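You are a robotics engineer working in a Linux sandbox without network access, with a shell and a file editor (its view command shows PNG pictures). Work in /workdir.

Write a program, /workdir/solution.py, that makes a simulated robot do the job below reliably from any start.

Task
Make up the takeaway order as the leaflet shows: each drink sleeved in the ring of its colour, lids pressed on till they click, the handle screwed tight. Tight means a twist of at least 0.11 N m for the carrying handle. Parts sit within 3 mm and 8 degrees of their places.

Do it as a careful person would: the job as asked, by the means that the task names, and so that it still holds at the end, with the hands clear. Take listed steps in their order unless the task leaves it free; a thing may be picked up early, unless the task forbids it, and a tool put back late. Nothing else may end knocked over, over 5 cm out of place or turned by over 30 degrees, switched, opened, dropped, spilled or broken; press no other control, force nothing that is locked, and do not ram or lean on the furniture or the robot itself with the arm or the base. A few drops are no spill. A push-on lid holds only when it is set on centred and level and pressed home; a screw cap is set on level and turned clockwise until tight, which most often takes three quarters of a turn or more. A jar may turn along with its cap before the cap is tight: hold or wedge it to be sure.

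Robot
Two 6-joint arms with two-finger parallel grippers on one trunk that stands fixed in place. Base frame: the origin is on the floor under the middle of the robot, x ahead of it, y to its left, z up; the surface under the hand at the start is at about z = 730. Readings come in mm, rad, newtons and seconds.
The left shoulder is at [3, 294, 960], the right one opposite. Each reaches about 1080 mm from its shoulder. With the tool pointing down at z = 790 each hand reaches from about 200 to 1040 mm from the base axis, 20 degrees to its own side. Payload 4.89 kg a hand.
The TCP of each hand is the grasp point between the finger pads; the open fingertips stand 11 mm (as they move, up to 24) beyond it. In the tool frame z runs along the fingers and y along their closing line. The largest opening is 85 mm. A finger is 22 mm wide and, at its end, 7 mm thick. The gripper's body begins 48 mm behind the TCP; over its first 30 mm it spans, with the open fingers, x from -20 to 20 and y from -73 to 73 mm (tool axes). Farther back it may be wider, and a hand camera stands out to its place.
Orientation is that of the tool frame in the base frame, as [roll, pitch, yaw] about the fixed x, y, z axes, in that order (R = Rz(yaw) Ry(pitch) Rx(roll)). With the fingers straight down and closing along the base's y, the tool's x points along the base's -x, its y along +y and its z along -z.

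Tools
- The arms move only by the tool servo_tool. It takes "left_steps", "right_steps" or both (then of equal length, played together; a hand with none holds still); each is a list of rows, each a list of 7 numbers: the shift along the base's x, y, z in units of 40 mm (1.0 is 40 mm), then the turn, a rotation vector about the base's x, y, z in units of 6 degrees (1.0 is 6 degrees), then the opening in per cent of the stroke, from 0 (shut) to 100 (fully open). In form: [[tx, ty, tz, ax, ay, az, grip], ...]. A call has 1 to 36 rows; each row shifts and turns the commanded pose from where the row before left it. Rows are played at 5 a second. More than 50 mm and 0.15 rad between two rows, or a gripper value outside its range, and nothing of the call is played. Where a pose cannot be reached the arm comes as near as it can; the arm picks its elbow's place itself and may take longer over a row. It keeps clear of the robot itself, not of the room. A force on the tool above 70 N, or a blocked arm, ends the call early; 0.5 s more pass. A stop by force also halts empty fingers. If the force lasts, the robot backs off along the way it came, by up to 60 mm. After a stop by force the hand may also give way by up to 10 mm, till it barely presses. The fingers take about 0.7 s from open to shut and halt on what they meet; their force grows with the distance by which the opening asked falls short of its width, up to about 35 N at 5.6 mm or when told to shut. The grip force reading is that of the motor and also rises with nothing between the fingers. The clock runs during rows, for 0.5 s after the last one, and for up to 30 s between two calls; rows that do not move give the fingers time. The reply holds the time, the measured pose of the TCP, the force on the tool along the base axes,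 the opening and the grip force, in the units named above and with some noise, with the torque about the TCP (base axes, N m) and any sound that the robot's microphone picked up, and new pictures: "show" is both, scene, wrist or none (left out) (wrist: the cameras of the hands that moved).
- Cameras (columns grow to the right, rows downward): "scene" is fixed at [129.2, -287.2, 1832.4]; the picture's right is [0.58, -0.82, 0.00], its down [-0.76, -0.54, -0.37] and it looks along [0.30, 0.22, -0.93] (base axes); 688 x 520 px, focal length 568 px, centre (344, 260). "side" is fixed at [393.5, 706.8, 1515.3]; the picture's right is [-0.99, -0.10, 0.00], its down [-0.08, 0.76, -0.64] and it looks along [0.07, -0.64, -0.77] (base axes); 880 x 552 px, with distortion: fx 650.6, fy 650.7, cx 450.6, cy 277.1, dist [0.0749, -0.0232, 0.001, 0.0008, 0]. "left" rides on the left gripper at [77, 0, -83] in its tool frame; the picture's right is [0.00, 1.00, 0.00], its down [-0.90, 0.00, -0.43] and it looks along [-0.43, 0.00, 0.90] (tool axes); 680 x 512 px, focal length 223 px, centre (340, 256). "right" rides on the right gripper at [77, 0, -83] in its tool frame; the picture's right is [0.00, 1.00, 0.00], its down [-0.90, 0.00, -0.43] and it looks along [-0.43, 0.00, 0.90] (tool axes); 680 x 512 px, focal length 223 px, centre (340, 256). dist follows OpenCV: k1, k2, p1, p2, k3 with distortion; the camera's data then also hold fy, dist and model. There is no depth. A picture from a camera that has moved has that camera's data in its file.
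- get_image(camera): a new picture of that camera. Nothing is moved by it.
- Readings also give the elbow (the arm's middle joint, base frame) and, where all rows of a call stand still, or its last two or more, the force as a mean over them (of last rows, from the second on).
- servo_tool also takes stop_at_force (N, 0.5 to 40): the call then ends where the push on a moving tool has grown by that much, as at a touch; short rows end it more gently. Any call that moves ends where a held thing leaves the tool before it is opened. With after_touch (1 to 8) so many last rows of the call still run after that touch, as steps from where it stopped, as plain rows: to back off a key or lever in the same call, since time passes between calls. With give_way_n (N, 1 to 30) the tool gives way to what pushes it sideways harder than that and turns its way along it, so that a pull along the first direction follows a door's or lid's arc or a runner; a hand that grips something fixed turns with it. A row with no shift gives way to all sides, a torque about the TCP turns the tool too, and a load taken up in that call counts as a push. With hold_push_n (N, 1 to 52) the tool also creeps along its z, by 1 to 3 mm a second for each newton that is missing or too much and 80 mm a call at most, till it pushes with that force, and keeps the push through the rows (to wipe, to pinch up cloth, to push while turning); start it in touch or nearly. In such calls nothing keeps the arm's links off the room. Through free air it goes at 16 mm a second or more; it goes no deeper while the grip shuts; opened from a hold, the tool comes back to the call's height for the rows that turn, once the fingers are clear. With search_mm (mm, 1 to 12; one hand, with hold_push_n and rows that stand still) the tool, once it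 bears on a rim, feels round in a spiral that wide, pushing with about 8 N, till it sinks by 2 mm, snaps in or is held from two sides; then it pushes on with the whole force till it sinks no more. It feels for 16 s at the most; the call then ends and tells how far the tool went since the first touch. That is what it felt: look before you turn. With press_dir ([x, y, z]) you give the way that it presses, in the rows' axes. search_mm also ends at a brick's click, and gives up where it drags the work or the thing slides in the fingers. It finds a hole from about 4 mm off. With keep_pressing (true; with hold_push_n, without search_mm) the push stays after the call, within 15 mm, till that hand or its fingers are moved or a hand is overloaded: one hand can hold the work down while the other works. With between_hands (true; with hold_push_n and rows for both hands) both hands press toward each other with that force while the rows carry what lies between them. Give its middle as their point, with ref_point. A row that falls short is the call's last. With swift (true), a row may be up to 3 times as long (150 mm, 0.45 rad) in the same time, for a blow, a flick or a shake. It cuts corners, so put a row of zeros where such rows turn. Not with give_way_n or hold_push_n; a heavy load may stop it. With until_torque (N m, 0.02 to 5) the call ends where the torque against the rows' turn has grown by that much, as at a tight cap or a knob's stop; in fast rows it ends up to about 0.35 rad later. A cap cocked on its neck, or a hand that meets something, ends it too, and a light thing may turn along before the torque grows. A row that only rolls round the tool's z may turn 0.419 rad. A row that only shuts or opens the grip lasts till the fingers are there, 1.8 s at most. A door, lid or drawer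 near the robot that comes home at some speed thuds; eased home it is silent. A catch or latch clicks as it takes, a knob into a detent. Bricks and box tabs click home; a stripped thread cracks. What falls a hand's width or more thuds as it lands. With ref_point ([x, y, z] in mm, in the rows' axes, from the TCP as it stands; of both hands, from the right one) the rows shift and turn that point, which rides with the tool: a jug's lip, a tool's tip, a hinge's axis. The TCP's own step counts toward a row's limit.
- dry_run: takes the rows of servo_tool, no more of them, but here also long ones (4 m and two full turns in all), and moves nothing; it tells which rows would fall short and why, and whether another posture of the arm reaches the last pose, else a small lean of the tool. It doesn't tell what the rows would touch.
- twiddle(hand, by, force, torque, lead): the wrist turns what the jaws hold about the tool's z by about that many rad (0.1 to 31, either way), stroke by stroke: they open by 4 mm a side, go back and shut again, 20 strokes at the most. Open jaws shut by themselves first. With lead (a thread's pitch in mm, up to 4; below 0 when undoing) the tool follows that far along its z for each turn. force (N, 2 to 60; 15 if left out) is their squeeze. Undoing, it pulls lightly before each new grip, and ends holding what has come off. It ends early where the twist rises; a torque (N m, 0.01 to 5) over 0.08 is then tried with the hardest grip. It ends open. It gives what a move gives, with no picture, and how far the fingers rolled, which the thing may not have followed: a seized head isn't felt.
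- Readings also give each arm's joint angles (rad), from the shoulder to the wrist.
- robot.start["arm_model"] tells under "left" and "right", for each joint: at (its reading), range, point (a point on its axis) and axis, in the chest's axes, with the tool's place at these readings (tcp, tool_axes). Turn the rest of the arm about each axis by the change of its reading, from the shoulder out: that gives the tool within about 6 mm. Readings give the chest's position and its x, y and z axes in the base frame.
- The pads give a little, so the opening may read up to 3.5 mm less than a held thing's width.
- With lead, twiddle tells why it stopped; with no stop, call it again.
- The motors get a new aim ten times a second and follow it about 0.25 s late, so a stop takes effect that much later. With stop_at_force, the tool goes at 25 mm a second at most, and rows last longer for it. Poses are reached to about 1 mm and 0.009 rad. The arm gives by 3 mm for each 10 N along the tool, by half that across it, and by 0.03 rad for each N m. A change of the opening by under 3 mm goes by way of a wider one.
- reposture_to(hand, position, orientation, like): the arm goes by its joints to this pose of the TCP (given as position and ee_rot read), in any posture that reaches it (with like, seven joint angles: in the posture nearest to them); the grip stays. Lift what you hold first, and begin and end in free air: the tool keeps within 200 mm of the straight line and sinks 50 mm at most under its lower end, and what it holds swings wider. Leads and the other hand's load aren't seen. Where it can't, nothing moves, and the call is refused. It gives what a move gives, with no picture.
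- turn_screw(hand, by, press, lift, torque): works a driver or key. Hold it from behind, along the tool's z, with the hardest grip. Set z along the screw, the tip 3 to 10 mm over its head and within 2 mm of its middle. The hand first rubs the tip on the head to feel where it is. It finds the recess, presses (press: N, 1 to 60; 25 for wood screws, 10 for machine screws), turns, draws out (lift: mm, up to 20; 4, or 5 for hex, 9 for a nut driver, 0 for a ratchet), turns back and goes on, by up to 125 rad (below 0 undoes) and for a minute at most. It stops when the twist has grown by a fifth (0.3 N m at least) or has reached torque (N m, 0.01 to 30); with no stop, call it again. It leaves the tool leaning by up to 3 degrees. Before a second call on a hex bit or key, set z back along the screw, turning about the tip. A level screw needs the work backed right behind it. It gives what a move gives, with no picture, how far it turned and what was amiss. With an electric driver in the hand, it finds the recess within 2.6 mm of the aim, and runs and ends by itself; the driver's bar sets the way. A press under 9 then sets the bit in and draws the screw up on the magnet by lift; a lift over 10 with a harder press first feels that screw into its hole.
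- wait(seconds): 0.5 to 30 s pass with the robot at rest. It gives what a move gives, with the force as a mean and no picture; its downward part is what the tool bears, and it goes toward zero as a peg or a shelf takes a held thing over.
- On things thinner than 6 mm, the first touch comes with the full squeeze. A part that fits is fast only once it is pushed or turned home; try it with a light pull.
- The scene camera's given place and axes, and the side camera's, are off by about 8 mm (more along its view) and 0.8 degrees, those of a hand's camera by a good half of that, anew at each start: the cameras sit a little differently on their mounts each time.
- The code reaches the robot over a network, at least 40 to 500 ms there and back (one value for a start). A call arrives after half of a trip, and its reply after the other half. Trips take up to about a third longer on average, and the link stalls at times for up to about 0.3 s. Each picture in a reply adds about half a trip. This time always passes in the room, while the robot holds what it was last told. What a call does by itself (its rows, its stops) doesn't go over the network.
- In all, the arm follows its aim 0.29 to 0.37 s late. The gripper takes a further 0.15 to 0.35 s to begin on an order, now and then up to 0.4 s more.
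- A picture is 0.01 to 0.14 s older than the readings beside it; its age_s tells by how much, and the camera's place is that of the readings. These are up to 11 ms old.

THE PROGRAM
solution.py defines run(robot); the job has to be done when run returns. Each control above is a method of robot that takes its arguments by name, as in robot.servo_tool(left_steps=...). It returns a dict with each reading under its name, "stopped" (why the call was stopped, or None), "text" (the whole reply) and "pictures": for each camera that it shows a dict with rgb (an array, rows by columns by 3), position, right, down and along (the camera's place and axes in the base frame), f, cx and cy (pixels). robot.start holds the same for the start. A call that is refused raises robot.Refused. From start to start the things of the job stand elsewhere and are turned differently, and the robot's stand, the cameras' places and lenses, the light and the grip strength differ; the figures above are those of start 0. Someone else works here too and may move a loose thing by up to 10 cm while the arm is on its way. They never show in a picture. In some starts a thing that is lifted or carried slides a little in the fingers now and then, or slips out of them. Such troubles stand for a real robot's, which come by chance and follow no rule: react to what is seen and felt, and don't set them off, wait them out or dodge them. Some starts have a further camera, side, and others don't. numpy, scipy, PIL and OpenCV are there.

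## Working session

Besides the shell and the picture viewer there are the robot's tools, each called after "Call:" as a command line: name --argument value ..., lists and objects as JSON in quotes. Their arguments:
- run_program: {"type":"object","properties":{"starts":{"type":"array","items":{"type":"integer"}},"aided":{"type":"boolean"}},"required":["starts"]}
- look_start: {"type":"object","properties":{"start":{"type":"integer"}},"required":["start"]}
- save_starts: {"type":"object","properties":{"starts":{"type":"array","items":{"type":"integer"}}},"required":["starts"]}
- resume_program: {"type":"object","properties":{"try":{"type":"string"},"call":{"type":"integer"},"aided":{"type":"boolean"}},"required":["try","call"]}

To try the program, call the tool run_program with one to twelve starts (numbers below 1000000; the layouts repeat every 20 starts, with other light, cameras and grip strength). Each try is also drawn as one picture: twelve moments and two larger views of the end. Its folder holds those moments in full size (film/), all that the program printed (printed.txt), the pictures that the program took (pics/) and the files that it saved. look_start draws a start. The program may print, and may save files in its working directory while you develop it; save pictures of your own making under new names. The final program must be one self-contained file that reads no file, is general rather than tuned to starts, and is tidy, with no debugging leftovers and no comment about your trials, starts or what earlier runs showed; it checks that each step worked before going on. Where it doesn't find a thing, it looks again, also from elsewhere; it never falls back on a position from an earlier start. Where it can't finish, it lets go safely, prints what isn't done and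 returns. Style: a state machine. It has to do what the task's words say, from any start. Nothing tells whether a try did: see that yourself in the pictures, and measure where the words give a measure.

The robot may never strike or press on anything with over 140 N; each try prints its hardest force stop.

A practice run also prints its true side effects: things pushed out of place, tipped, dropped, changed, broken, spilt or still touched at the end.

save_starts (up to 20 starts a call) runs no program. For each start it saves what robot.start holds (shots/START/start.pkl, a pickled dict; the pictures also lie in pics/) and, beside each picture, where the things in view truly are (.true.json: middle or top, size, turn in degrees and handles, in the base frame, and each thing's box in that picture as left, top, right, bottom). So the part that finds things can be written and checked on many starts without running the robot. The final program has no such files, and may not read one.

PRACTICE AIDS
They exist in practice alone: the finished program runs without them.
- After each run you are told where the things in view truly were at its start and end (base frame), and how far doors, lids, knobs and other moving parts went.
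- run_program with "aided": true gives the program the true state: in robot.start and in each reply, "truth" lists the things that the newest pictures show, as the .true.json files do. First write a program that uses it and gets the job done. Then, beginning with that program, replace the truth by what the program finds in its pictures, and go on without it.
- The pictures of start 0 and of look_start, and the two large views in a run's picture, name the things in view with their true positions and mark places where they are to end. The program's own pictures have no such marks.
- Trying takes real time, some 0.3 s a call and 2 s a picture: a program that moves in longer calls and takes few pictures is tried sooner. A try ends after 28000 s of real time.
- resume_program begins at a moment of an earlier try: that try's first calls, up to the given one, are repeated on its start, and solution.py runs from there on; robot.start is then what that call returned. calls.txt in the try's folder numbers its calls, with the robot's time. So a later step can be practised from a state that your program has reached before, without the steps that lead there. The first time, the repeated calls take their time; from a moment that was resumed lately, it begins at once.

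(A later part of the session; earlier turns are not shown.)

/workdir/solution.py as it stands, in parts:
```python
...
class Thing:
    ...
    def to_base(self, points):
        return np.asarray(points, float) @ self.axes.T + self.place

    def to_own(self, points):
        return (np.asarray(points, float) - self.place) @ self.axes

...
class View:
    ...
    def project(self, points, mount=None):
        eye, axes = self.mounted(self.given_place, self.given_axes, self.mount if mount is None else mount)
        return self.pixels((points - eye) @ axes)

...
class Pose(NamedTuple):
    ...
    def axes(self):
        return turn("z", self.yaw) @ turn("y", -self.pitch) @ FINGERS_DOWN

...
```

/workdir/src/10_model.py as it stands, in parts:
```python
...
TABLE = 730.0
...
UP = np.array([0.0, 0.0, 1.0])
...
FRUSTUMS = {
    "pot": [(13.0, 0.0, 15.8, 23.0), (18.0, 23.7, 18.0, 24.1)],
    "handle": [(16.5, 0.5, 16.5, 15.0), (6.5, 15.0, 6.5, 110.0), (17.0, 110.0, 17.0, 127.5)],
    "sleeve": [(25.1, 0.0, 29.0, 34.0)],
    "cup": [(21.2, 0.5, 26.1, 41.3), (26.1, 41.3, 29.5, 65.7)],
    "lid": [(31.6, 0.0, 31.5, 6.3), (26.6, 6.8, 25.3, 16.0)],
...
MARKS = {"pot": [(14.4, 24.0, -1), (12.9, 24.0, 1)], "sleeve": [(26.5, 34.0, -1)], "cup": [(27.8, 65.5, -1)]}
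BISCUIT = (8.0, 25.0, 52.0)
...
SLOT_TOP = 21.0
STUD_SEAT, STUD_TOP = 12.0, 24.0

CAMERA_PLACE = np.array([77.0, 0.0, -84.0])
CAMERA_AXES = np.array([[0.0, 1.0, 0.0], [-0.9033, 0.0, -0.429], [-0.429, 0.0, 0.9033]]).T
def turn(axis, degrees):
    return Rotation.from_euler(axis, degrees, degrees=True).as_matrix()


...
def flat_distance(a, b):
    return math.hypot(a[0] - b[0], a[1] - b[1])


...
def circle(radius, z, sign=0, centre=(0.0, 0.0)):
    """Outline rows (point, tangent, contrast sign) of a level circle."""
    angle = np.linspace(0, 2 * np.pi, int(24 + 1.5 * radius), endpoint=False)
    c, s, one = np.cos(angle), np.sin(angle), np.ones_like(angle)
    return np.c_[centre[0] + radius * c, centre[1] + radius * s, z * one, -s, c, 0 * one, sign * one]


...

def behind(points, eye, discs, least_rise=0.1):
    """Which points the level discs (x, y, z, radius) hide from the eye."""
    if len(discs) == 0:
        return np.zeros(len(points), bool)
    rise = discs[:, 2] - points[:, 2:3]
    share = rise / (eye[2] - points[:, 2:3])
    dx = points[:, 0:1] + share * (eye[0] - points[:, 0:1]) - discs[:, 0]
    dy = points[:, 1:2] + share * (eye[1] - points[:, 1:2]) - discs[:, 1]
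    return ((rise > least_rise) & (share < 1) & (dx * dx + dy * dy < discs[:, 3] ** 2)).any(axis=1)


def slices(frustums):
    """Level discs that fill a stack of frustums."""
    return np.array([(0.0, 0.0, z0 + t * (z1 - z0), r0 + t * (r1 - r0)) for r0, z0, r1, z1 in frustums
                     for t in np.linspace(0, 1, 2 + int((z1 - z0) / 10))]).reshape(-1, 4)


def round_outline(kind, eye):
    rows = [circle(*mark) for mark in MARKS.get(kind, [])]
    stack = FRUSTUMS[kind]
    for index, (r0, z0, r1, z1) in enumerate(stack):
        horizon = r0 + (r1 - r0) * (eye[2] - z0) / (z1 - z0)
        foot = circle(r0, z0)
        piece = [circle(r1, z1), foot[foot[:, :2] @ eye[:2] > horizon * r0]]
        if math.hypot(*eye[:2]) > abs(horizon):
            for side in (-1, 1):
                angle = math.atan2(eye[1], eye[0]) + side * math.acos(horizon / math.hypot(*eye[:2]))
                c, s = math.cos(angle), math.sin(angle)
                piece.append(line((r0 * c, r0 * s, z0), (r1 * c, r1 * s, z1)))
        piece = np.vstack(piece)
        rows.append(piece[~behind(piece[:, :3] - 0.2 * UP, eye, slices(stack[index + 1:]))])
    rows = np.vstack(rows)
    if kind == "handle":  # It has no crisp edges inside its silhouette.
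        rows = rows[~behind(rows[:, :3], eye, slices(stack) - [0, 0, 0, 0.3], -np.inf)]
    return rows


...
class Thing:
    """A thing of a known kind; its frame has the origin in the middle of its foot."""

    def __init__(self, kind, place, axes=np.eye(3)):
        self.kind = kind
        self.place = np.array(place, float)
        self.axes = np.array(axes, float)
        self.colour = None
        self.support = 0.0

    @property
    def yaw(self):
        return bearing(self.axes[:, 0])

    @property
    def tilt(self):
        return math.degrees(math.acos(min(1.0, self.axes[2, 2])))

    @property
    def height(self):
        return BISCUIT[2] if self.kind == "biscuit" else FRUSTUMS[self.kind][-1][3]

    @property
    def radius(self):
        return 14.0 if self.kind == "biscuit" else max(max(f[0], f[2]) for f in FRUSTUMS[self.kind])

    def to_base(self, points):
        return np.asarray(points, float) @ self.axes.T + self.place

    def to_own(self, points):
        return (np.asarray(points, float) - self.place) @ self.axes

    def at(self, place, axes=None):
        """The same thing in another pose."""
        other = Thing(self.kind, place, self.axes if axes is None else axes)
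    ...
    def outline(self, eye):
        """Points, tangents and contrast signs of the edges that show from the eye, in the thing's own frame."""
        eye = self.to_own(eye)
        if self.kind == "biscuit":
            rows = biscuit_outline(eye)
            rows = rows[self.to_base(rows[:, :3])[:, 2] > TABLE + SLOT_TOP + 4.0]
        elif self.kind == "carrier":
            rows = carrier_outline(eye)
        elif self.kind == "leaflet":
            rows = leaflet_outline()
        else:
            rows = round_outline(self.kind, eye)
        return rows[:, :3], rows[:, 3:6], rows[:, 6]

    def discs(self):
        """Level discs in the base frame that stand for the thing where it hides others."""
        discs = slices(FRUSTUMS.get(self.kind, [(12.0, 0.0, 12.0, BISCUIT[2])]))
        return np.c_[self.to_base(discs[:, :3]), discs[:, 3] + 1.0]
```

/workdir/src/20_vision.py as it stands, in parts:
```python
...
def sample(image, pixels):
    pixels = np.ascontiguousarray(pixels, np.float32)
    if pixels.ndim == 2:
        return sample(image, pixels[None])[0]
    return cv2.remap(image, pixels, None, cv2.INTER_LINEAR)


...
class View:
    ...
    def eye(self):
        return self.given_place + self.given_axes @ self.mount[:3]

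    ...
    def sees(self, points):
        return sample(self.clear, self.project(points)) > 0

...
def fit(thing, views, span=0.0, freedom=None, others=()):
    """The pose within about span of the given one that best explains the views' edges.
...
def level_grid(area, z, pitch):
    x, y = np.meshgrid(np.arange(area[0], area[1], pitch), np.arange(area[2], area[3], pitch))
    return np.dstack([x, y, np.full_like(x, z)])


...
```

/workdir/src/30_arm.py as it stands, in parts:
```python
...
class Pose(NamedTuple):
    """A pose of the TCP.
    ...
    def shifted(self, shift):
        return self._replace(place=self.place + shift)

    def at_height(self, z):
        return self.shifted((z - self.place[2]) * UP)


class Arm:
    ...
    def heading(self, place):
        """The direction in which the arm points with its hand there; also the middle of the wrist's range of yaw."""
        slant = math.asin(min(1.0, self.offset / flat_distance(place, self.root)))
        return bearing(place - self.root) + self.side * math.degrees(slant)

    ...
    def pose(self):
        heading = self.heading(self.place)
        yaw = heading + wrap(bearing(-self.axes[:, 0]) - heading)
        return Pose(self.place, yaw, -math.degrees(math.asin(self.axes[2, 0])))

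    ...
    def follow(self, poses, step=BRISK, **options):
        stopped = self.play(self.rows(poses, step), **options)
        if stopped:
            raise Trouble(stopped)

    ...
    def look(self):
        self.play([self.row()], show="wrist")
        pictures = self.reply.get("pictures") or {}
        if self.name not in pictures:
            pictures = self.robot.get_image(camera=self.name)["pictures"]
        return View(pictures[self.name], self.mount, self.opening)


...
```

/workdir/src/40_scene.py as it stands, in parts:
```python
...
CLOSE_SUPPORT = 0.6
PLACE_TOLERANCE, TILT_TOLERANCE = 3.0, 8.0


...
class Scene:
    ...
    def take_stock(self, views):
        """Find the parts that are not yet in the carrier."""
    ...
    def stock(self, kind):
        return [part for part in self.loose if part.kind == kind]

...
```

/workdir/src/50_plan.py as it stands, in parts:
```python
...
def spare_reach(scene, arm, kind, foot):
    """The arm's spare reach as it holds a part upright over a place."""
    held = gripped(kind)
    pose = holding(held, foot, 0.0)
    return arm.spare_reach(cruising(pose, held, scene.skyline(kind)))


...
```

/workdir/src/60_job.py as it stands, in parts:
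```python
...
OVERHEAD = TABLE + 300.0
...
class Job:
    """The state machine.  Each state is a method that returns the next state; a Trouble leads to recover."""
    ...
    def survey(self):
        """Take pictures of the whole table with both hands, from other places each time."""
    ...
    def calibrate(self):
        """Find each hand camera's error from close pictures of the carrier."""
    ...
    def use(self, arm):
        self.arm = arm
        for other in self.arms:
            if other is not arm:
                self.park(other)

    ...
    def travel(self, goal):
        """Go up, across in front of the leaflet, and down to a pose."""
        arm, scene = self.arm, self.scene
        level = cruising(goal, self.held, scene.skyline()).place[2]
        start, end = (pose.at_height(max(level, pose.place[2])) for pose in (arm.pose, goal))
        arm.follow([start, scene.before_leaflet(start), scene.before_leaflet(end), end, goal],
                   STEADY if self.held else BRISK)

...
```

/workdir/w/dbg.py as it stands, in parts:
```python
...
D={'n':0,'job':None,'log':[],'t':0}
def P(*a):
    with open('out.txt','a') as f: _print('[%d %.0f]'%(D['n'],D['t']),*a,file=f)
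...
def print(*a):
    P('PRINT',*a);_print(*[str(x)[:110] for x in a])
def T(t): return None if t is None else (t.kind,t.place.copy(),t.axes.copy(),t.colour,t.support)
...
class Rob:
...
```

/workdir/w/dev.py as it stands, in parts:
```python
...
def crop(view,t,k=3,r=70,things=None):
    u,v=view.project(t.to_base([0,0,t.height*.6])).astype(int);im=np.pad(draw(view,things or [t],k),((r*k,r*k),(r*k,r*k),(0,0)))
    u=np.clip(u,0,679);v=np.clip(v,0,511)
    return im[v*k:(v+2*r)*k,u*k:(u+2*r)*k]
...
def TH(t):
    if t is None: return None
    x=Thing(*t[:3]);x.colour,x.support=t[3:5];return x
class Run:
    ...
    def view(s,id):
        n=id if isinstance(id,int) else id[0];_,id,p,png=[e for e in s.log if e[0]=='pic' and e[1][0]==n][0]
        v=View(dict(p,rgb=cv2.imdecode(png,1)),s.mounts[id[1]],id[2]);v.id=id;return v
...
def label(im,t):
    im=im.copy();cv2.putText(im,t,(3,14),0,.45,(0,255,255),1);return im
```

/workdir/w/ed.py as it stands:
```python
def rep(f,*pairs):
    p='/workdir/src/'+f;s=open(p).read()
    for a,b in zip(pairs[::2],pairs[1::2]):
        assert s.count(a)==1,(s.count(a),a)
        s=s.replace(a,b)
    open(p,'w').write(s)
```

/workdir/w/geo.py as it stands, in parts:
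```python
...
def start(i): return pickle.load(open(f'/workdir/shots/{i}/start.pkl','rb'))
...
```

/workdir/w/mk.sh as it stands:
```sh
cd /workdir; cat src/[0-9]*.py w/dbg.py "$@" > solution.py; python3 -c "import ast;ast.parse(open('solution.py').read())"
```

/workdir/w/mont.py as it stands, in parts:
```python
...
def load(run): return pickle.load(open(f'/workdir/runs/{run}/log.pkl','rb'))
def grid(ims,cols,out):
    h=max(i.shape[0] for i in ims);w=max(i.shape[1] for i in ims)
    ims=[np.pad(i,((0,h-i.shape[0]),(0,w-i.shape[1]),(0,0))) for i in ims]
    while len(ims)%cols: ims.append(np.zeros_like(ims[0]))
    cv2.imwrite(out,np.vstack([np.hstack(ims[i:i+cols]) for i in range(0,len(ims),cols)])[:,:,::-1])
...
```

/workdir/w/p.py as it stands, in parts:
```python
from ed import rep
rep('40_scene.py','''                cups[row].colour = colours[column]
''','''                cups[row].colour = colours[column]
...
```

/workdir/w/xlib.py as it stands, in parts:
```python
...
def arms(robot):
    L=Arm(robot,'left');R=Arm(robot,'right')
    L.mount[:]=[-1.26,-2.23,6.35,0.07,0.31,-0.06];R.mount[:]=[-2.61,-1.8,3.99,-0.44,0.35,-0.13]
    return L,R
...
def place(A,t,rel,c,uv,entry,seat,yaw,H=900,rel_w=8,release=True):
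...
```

View /workdir/w/a1.png

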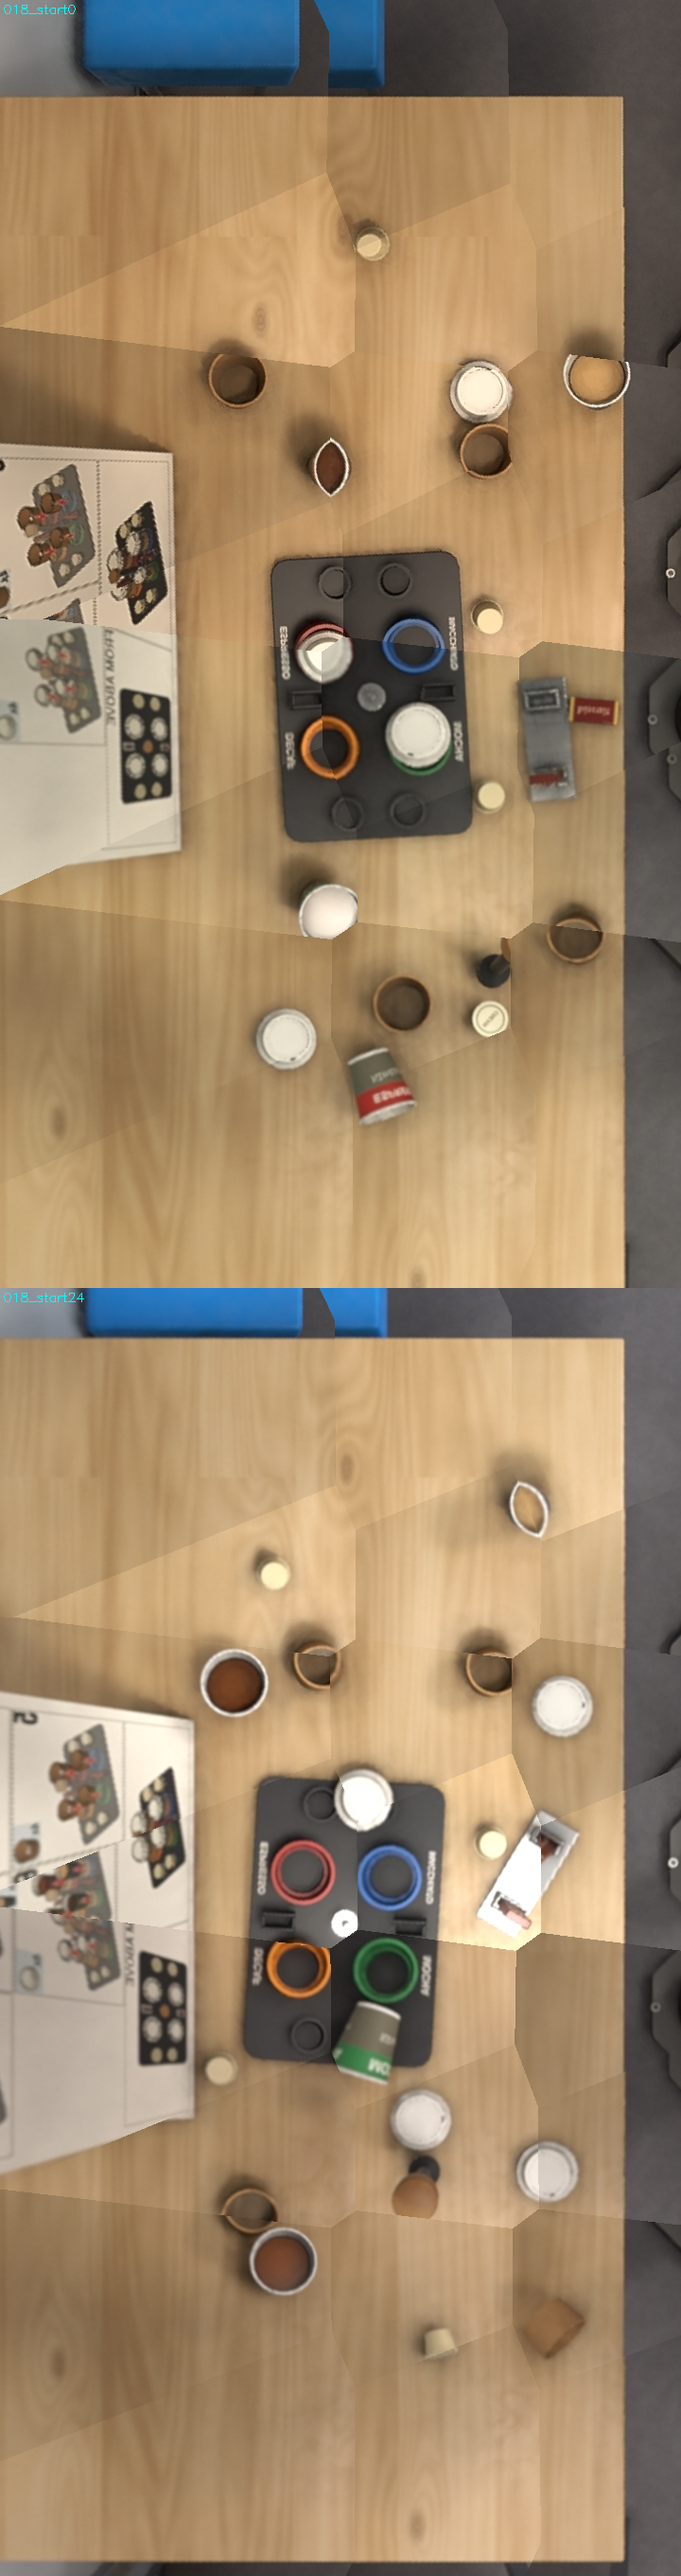

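View /workdir/w/a2.png

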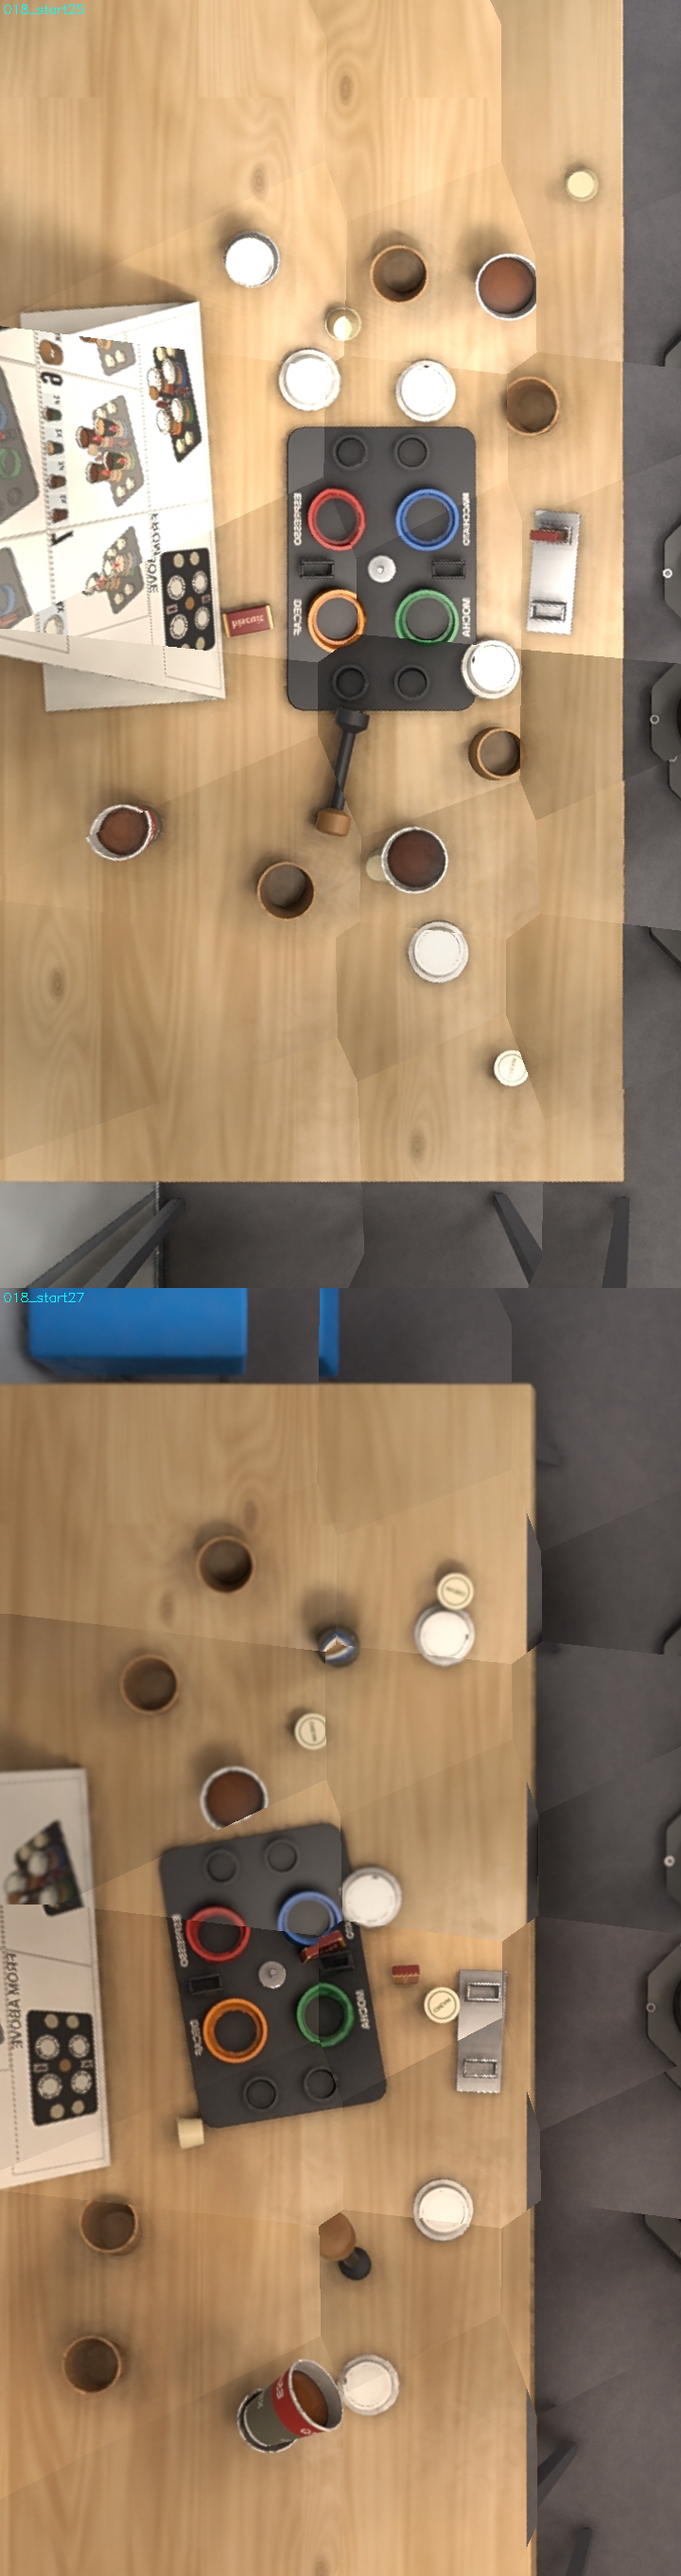

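```bash
cd /workdir && cp -r src w/src_019 && cat src/[0-9]*.py > w/solution_019_clean.py && cd w && cat ed.py mont.py | head -60 && python3 -c "
import pickle,numpy as np
s=pickle.load(open('/workdir/shots/0/start.pkl','rb'))
for h in ('left','right'):
  m=s['arm_model'][h]
  for k in m: print(h,k,m[k])
"; grep -rn "dry_run" *.py | head -5; grep -rh "dry_run" ../runs/*/calls.txt | head -3 | cut -c1-400
```

```text
def rep(f,*pairs):
    p='/workdir/src/'+f;s=open(p).read()
    for a,b in zip(pairs[::2],pairs[1::2]):
        assert s.count(a)==1,(s.count(a),a)
        s=s.replace(a,b)
    open(p,'w').write(s)
import pickle,numpy as np,cv2
def load(run): return pickle.load(open(f'/workdir/runs/{run}/log.pkl','rb'))
def grid(ims,cols,out):
    h=max(i.shape[0] for i in ims);w=max(i.shape[1] for i in ims)
    ims=[np.pad(i,((0,h-i.shape[0]),(0,w-i.shape[1]),(0,0))) for i in ims]
    while len(ims)%cols: ims.append(np.zeros_like(ims[0]))
    cv2.imwrite(out,np.vstack([np.hstack(ims[i:i+cols]) for i in range(0,len(ims),cols)])[:,:,::-1])
def up(im,k): return cv2.resize(np.ascontiguousarray(im),None,fx=k,fy=k,interpolation=cv2.INTER_CUBIC)
left at [0.42534, 0.55484, 0.0, 1.25489, 1.80991, 1.5708, 0.42534]
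left range [[-2.96706, 2.96706], [-1.65806, 1.95477], [0.0, 0.0], [0.03491, 2.86234], [-1.15192, 4.76475], [-2.96706, 2.96706], [-3.05433, 3.05433]]
left point [[60.0, 420.0, 0.0], [3.1, 294.3, 0.0], [3.1, 294.3, 0.0], [261.1, 321.2, 361.2], [608.0, 164.1, 268.5], [555.6, 48.4, 268.5], [646.7, 7.1, 168.5]]
left axis [[0.0, 0.0, -1.0], [0.4127, 0.9109, 0.0], [0.0, 0.0, 0.0], [0.4127, 0.9109, 0.0], [-0.4127, -0.9109, 0.0], [0.9109, -0.4127, 0.0001], [-0.0001, 0.0001, 1.0]]
left slides [False, False, False, False, False, False, False]
left tcp [646.7, 7.1, 26.4]
left tool_axes [[-1.0, 0.0, -0.0001], [0.0, 1.0, -0.0001], [0.0001, -0.0001, -1.0]]
right at [-0.28501, 0.00436, 0.0, 1.74306, 1.74742, 1.5708, -0.28501]
right range [[-2.96706, 2.96706], [-1.65806, 1.95477], [0.0, 0.0], [0.03491, 2.86234], [-1.15192, 4.76475], [-2.96706, 2.96706], [-3.05433, 3.05433]]
right point [[60.0, -420.0, 0.0], [98.8, -287.6, 0.0], [98.8, -287.6, 0.0], [63.8, -413.8, 425.0], [434.1, -522.3, 356.1], [469.8, -400.5, 356.1], [565.8, -428.6, 256.1]]
right axis [[0.0, 0.0, 1.0], [0.2813, 0.9596, 0.0], [0.0, 0.0, 0.0], [0.2813, 0.9596, 0.0], [-0.2813, -0.9596, 0.0], [-0.9596, 0.2813, 0.0], [0.0, 0.0, -1.0]]
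right slides [False, False, False, False, False, False, False]
right tcp [565.8, -428.6, 114.1]
right tool_axes [[-1.0, 0.0, 0.0], [0.0, 1.0, 0.0], [0.0, 0.0, -1.0]]
114 141.8 s dry_run
115 141.9 s dry_run
116 141.9 s dry_run
```

```bash
cd /workdir/w && cat > t14.py <<'E'
from dev import *
ims=[]
for r in ['019_start82','019_start84','019_start88','019_start97']:
    R=Run(r)
    for e in R.fits:
        if e[2]=='approach' and e[5][0]=='biscuit':
            t=TH(e[5]);v=R.view(e[3][0]);ims.append(label(crop(v,t,3,50,things=[Thing('pot',(0,0,0))]),r[4:]))
mont.grid(ims[:8],4,'a.png')
E
python3 t14.py
```

```text
(no output)
```

View /workdir/w/a.png

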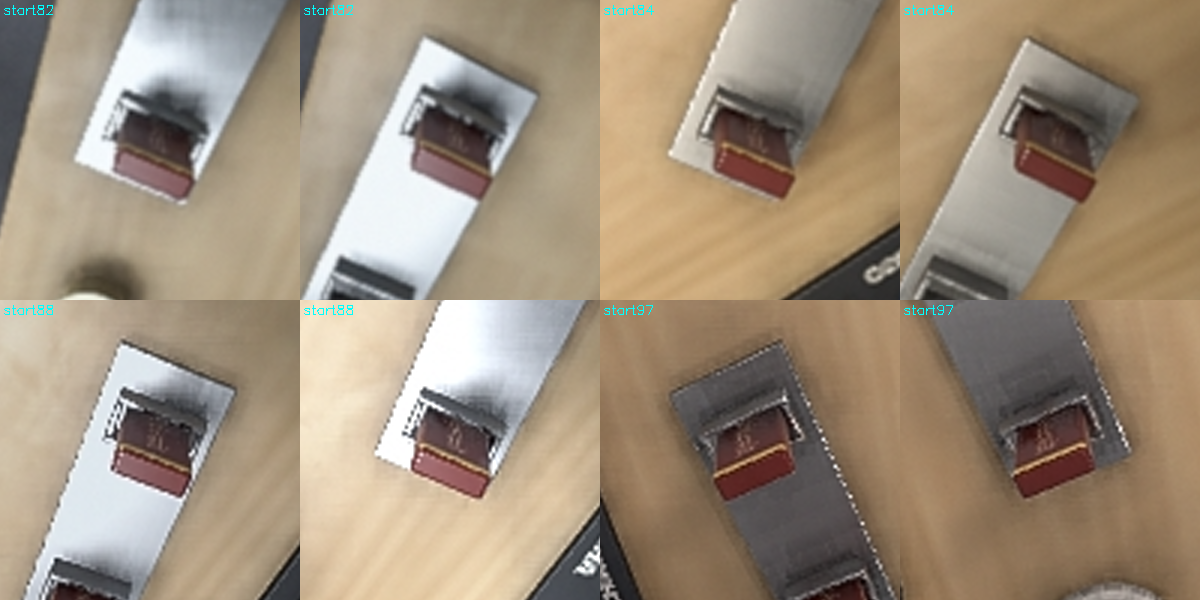

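View /workdir/start0/pics/000_side.png

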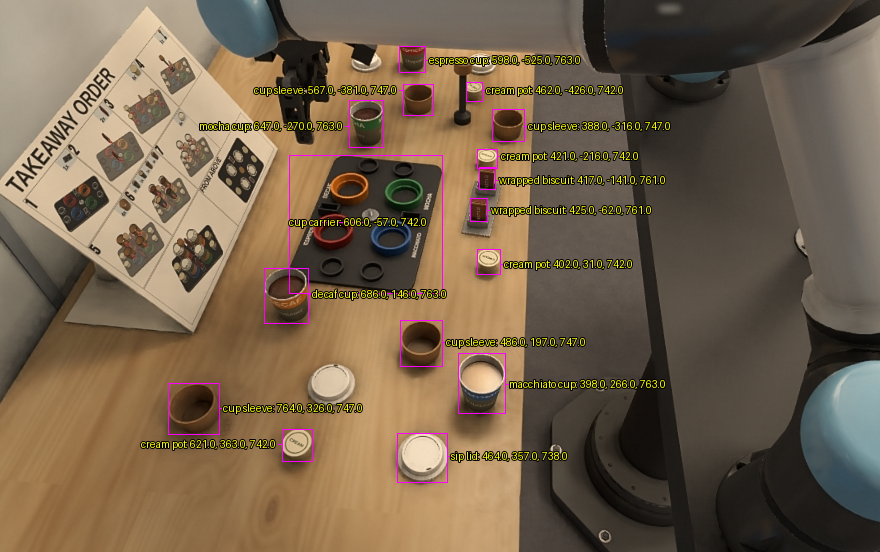

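```bash
cd /workdir/w && cat > t14.py <<'E'
from dev import *
ims=[];acc={}
def face(v,t):
    e=t.to_own(v.eye);s=np.sign(e[0])
    z,y=np.mgrid[56:-4:-.25,-16:16:.25];g=t.to_base(np.dstack([np.full_like(y,4*s),y*s,z]))
    return cv2.remap(v.rgb,v.project(g).astype(np.float32),None,cv2.INTER_CUBIC),e,np.sign((t.axes[:,0]*s)[1])
for r in ['019_start82','019_start84','019_start85','019_start86','019_start88','019_start97','019_start93','019_start94']:
    R=Run(r)
    for e in R.fits:
        if e[2]=='approach' and e[5][0]=='biscuit':
            t=TH(e[5]);v=R.view(e[3][0]);f,eye,side=face(v,t);acc.setdefault(side,[]).append(f)
for s,fs in acc.items():
    m=np.mean(fs,0);ims.append(label(np.clip((m-40)*2.5,0,255).astype(np.uint8),'%d n%d'%(s,len(fs))));ims+=fs[:3]
mont.grid(ims,8,'a.png')
E
python3 t14.py; grep -rh -A3 "dry" ../runs/00[2-6]*/printed.txt | head -12 | cut -c1-700; grep -l dry_run ../runs/*/solution.py
```

```text
../runs/003_start0/solution.py
```

View /workdir/w/a.png

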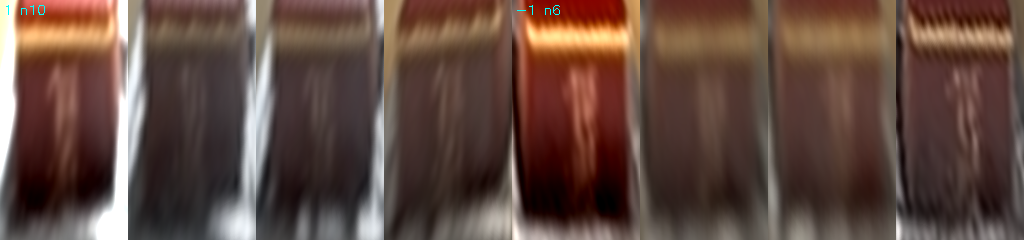

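```bash
cd /workdir/w && cat > e3.py <<'E'
def run(robot):
    try:
        j=D['job']=Job(Rob(robot));sc=j.scene
        j.survey();j.calibrate();j.take_stock()
        arm=j.arms[1];j.use(arm)
        bs=sorted(sc.stock('biscuit'),key=lambda b:b.place[1])
        for b,yaw in zip(bs,(90,-90)):
            p=Pose(b.place+95*UP,yaw,10.0);p=p.shifted(-30*turn('z',yaw)[:,0])
            j.travel(p);v=arm.look();D['log'].append(('fit',D['n'],'face',[v.id],T(b),T(fit(b,[v],3.0)),[]))
        arm.follow([arm.pose.at_height(OVERHEAD)])
        for x,y in ((400,-150),(450,-450),(650,-300),(800,-100)):
            arm.follow([Pose(np.array([x,y,OVERHEAD]),0.0)])
            for pitch in (-60,40):
                res=[]
                for sw in range(-150,151,30):
                    p=Pose(np.array([x,y,TABLE+25.0]),arm.heading(arm.place)+sw,pitch)
                    rows=arm.rows([p.at_height(TABLE+180),p])
                    r=robot.dry_run(right_steps=rows[:36])
                    if sw==0 and x==400: P({k:v for k,v in r.items()})
                    D['log'].append(('dry',x,y,pitch,sw,arm.spare_reach(p),r))
                    res.append((sw,round(arm.spare_reach(p)),len(r['text'])))
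                P(x,y,pitch,res)
    except Exception: P(traceback.format_exc());raise
    finally: pickle.dump(D['log'],open('log.pkl','wb'))
E
sh mk.sh w/e3.py
```

```text
(no output)
```

Call:
run_program --starts '[0]'

```text
start 0: the program ran to its end; ended at 109 s after 135 calls; force stops 0; side effects: none; picture: runs/020_start0/film.png
truly, at the start (base frame, mm): cup carrier middle [606.0, -57.0, 742.0], turned -93.0 degrees; cup sleeve middle [764.0, 326.0, 747.0], turned 90.0 degrees; espresso cup middle [598.0, -525.0, 763.0], turned 108.0 degrees; cream pot middle [621.0, 363.0, 742.0], turned 157.0 degrees; cup sleeve middle [388.0, -316.0, 747.0], turned -133.0 degrees; decaf cup middle [686.0, 146.0, 763.0], turned -83.0 degrees; cream pot middle [462.0, -426.0, 742.0], turned -41.0 degrees; cup sleeve middle [486.0, 197.0, 747.0], turned -146.0 degrees; macchiato cup middle [398.0, 266.0, 763.0], turned 96.0 degrees; cream pot middle [402.0, 31.0, 742.0], turned -18.0 degrees; cup sleeve middle [567.0, -381.0, 747.0], turned 162.0 degrees; mocha cup middle [647.0, -270.0, 763.0], turned -147.0 degrees; cream pot middle [421.0, -216.0, 742.0], turned 157.0 degrees; wrapped biscuit middle [425.0, -62.0, 761.0], turned -96.0 degrees; wrapped biscuit middle [417.0, -141.0, 761.0], turned -96.0 degrees; sip lid middle [464.0, 357.0, 738.0], turned -153.0 degrees
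truly, at the end (base frame, mm): cup carrier middle [606.0, -57.0, 742.0], turned -93.0 degrees; cup sleeve middle [764.0, 326.0, 747.0], turned 90.0 degrees; espresso cup middle [598.0, -525.0, 763.0], turned 108.0 degrees; cream pot middle [621.0, 363.0, 742.0], turned 157.0 degrees; cup sleeve middle [388.0, -316.0, 747.0], turned -133.0 degrees; decaf cup middle [686.0, 146.0, 763.0], turned -83.0 degrees; cream pot middle [462.0, -426.0, 742.0], turned -41.0 degrees; cup sleeve middle [486.0, 197.0, 747.0], turned -146.0 degrees; macchiato cup middle [398.0, 266.0, 763.0], turned 96.0 degrees; cream pot middle [402.0, 31.0, 742.0], turned -18.0 degrees; cup sleeve middle [567.0, -381.0, 747.0], turned 162.0 degrees; mocha cup middle [647.0, -270.0, 763.0], turned -147.0 degrees; cream pot middle [421.0, -216.0, 742.0], turned 157.0 degrees; wrapped biscuit middle [425.0, -62.0, 761.0], turned -96.0 degrees; wrapped biscuit middle [417.0, -141.0, 761.0], turned -96.0 degrees; sip lid middle [464.0, 357.0, 738.0], turned -153.0 degrees
```

```bash
cd /workdir/w && cat > t14.py <<'E'
from dev import *
import re
ims=[]
def face(v,t):
    e=t.to_own(v.eye);s=np.sign(e[0])
    z,y=np.mgrid[56:-4:-.2,-16:16:.2];g=t.to_base(np.dstack([np.full_like(y,4*s),y*s,z]))
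    return cv2.remap(v.rgb,v.project(g).astype(np.float32),None,cv2.INTER_CUBIC)
R=Run('020_start0')
for e in R.fits:
    if e[2]=='face': ims.append(np.clip(face(R.view(e[3][0]),TH(e[5]))*1.8,0,255).astype(np.uint8))
for r,(x,y) in (('018_start0',(371,-71)),('018_start25',(737,24))):
    Q=Run(r);V=[Q.view(i) for i in [e[1] for e in Q.log if e[0]=='pic'][-24:]]
    for v in sorted(V,key=lambda v:flat_distance(v.eye,(x,y)))[:2]:
        g=level_grid((x-37,x+38,y-37,y+38),TABLE+8,.25)[::-1];ims.append(cv2.remap(v.rgb,v.project(g).astype(np.float32),None,cv2.INTER_CUBIC))
mont.grid(ims,3,'a.png')
seen=set()
for e in R.log:
    if e[0]=='dry':
        t=e[-1]['text'];k=re.sub(r'[-\d.,\[\] ]+',' ',t)
        if k not in seen: seen.add(k);print(e[1:-1],list(e[-1]),e[-1]['stopped'],t[:600]);print()
E
python3 t14.py; tail -8 ../runs/020_start0/out.txt | cut -c1-260
```

```text
(400, -150, -60, -150, np.float64(625.21057881371)) ['stopped', 'text', 'right hand would fall short', 'pictures'] None right hand would fall short: row 17, 18, 19, 20, 21, 22 (row 17: the arm would meet the robot's body; short by 5.0 mm and 0.087 rad; no clear posture reaches the last pose from here; it does with the tool turned by [0.209, -0.175, 0.0] rad about the base axes)

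(400, -150, -60, -120, np.float64(621.5529479848551)) ['stopped', 'text', 'every row is in reach', 'pictures'] None every row is in reach

(450, -450, -60, -150, np.float64(668.4400831185505)) ['stopped', 'text', 'right hand would fall short', 'pictures'] None right hand would fall short: row 22, 23, 24, 25, 26, 27, 28 (row 22: the arm would meet the robot's body; short by 5.0 mm and 0.122 rad; another posture of the arm reaches the last pose)

(800, -100, -60, -60, np.float64(-7.868764096049176)) ['stopped', 'text', 'right hand would fall short', 'pictures'] None right hand would fall short: row 4, 5, 6, 7, 9 (row 4: joint 3 at its end (1 is at the shoulder); short by 6.0 mm and 0.07 rad; no clear posture reaches the last pose from here; it does with the tool turned by [0.087, -0.087, -0.227] rad about the base axes)

(800, -100, -60, -30, np.float64(-96.94234836635883)) ['stopped', 'text', 'right hand would fall short', 'pictures'] None right hand would fall short: row 3, 4, 5, 6, 7, 8 (row 3: joint 3 at its end (1 is at the shoulder); short by 10.0 mm and 0.087 rad; no clear posture reaches the last pose from here)

(800, -100, -60, 90, np.float64(51.53988217052904)) ['stopped', 'text', 'right hand would fall short', 'pictures'] None right hand would fall short: row 5, 6, 7, 8, 9, 10 (row 5: joint 3 at its end (1 is at the shoulder); short by 8.0 mm and 0.14 rad; another posture of the arm reaches the last pose)

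[44 95] {'stopped': None, 'text': 'every row is in reach', 'every row is in reach': '', 'pictures': {}}
[44 95] 400 -150 40 [(-150, 323, 21), (-120, 359, 21), (-90, 427, 21), (-60, 506, 21), (-30, 570, 21), (0, 618, 21), (30, 639, 21), (60, 608, 21), (90, 521, 21), (120, 430, 21), (150, 360, 21)]
[45 99] 450 -450 -60 [(-150, 668, 186), (-120, 670, 247), (-90, 538, 21), (-60, 420, 21), (-30, 335, 21), (0, 290, 21), (30, 286, 21), (60, 326, 21), (90, 411, 21), (120, 519, 21), (150, 566, 21)]
[45 99] 450 -450 40 [(-150, 366, 21), (-120, 399, 21), (-90, 465, 21), (-60, 544, 21), (-30, 608, 21), (0, 658, 250), (30, 688, 254), (60, 658, 21), (90, 567, 21), (120, 475, 21), (150, 406, 21)]
[46 103] 650 -300 -60 [(-150, 458, 21), (-120, 433, 21), (-90, 326, 21), (-60, 200, 21), (-30, 113, 21), (0, 71, 21), (30, 77, 21), (60, 132, 21), (90, 236, 21), (120, 338, 241), (150, 396, 21)]
[46 103] 650 -300 40 [(-150, 155, 21), (-120, 199, 21), (-90, 274, 21), (-60, 353, 21), (-30, 413, 21), (0, 452, 21), (30, 458, 21), (60, 422, 21), (90, 343, 21), (120, 253, 21), (150, 184, 21)]
[47 107] 800 -100 -60 [(-150, 254, 21), (-120, 217, 21), (-90, 120, 21), (-60, -8, 258), (-30, -97, 182), (0, -137, 182), (30, -126, 188), (60, -61, 272), (90, 52, 181), (120, 149, 176), (150, 210, 165)]
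[47 107] 800 -100 40 [(-150, -48, 258), (-120, 2, 168), (-90, 80, 21), (-60, 157, 21), (-30, 215, 21), (0, 248, 21), (30, 246, 21), (60, 207, 21), (90, 132, 21), (120, 43, 21), (150, -26, 257)]
```

View /workdir/w/a.png

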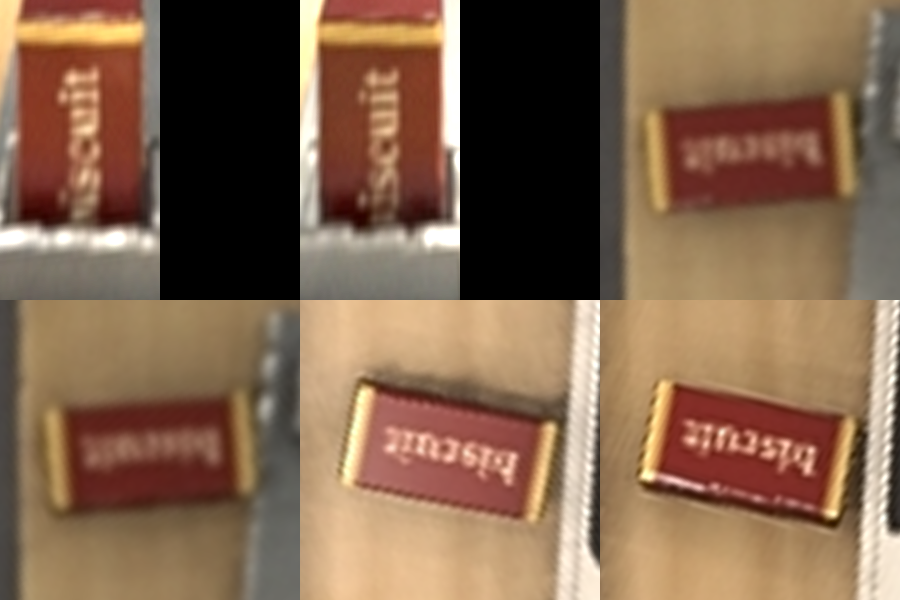

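```bash
cd /workdir/w && python3 - <<'E'
from ed import rep
rep('10_model.py',
'''    rise = discs[:, 2] - points[:, 2:3]
    share = rise / (eye[2] - points[:, 2:3])
''','''    ascent = eye[2] - points[:, 2:3] + 1e-9
    share = (discs[:, 2] - points[:, 2:3]) / ascent
''',
'''    return ((rise > least_rise) & (share < 1) & (dx * dx + dy * dy < discs[:, 3] ** 2)).any(axis=1)''',
'''    return ((share * abs(ascent) > least_gap) & (share < 1) & (dx * dx + dy * dy < discs[:, 3] ** 2)).any(axis=1)''',
'least_rise=0.1','least_gap=0.1',
'''    rows = [circle(*mark) for mark in MARKS.get(kind, [])]''',
'''    rows = [circle(*mark) for mark in MARKS.get(kind, []) if eye[2] > mark[1]]''',
'''        foot = circle(r0, z0)
        piece = [circle(r1, z1), foot[foot[:, :2] @ eye[:2] > horizon * r0]]
''','''        foot, top = circle(r0, z0), circle(r1, z1)
        piece = [foot[(eye[2] < z0) | (foot[:, :2] @ eye[:2] > horizon * r0)],
                 top[(eye[2] > z1) | (top[:, :2] @ eye[:2] > horizon * r1)]]
''',
'''behind(piece[:, :3] - 0.2 * UP, eye, slices(stack[index + 1:]))])''',
'''behind(piece[:, :3] - math.copysign(0.2, eye[2]) * UP, eye, rest)])''',
'''        piece = np.vstack(piece)
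''','''        piece, rest = np.vstack(piece), slices(stack[:index] + stack[index + 1:])
''',
'''            rows = rows[self.to_base(rows[:, :3])[:, 2] > TABLE + SLOT_TOP + 4.0]
''','''            if self.tilt < TILT_TOLERANCE:  # Its foot is hidden in its rack or its slot.
                rows = rows[self.to_base(rows[:, :3])[:, 2] > TABLE + SLOT_TOP + 4.0]
''',
'''STUD_SEAT, STUD_TOP = 12.0, 24.0
''','''STUD_SEAT, STUD_TOP = 12.0, 24.0
PLACE_TOLERANCE, TILT_TOLERANCE = 3.0, 8.0
''',
'''math.acos(min(1.0, self.axes[2, 2]))''','''math.acos(np.clip(self.axes[2, 2], -1.0, 1.0))''',
'''    def to_base(self, points):''','''    @property
    def middle(self):
        return self.to_base(self.height / 2 * UP)

    @property
    def surface(self):
        """Points all over the thing."""
        if self.kind == "biscuit":
            shares = itertools.product((-0.5, 0.5), np.linspace(-0.5, 0.5, 5), np.linspace(0.0, 1.0, 7))
            return self.to_base(np.array(list(shares)) * BISCUIT)
        return self.to_base(np.vstack([circle(r, z)[::2, :3] for _, _, z, r in slices(FRUSTUMS[self.kind])]))

    @property
    def bottom(self):
        return self.surface[:, 2].min()

    def to_base(self, points):''')
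rep('40_scene.py','PLACE_TOLERANCE, TILT_TOLERANCE = 3.0, 8.0\n','')
E
cat > fall.py <<'E'
from dev import *
def xy(c,r): return 999-c/.947,679-(r%1288)/.947
CASES={'018_start0':[('pot',372,243,12),('pot',488,616,12),('pot',491,796,12),('cup',382,1085,26),('biscuit',595,710,4),('lid',325,652,33),('lid',419,734,33)],
'018_start24':[('pot',274,1574,12),('pot',492,1843,12),('pot',220,2069,12),('pot',440,2343,15),('sleeve',555,2325,27),('cup',370,2042,36),('lid',365,1798,20)],
'018_start25':[('pot',582,184,12),('pot',343,324,12),('pot',380,866,12),('cup',250,260,33),('biscuit',248,620,4),('handle',343,770,17),('lid',492,668,12)],
'018_start27':[('pot',190,2132,15),('biscuit',406,1974,26),('biscuit',322,1947,25),('lid',372,1896,12),('cup',290,2405,80)]}
CASES={r:[(k,*xy(c,w),z) for k,c,w,z in v] for r,v in CASES.items()}
CASES['019_start96']=[('biscuit',517,-9,31)]
def load(r):
    R=Run(r);ids=[e[1] for e in R.log if e[0]=='pic'];return R,[R.view(i) for i in ids[-24:]]
def table(v):
    g=level_grid((400,900,-500,500),TABLE,20.).reshape(-1,3);return np.median(sample(v.rgb,v.project(g))[v.sees(g)],axis=0)
if __name__=='__main__':
    rows={}
    for r,cs in CASES.items():
        R,V=load(r)
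        for k,x,y,z in cs:
            p=np.array([x,y,TABLE+z])
            for v in sorted(V,key=lambda v:flat_distance(v.eye,p))[:6]:
                g=p+np.random.default_rng(0).uniform(-6,6,(50,3))
                if v.sees(g).all():
                    l=np.log((np.median(sample(v.rgb,v.project(g)),axis=0)+10)/(table(v)+10));rows.setdefault(k,[]).append((l[0]-l[1],l[2]-l[1],l.mean()))
    for k,a in rows.items(): print(k,len(a),np.percentile(a,[10,50,90],axis=0).T.round(2).tolist())
E
python3 fall.py
```

```text
pot 57 [[-0.17, -0.09, -0.08], [0.06, 0.07, 0.12], [0.18, 0.32, 0.4]]
cup 23 [[-0.21, -0.14, 0.39], [-0.03, 0.13, 0.28], [-0.53, -0.34, 0.35]]
biscuit 27 [[0.2, 0.36, 0.51], [0.05, 0.15, 0.34], [-0.91, -0.62, -0.25]]
lid 28 [[-0.2, -0.17, -0.15], [0.24, 0.26, 0.3], [0.39, 0.49, 0.62]]
sleeve 5 [[0.08, 0.09, 0.09], [-0.09, -0.07, -0.07], [-0.27, -0.17, -0.04]]
handle 5 [[-0.15, -0.12, -0.11], [0.18, 0.24, 0.27], [-0.83, -0.78, -0.7]]
```

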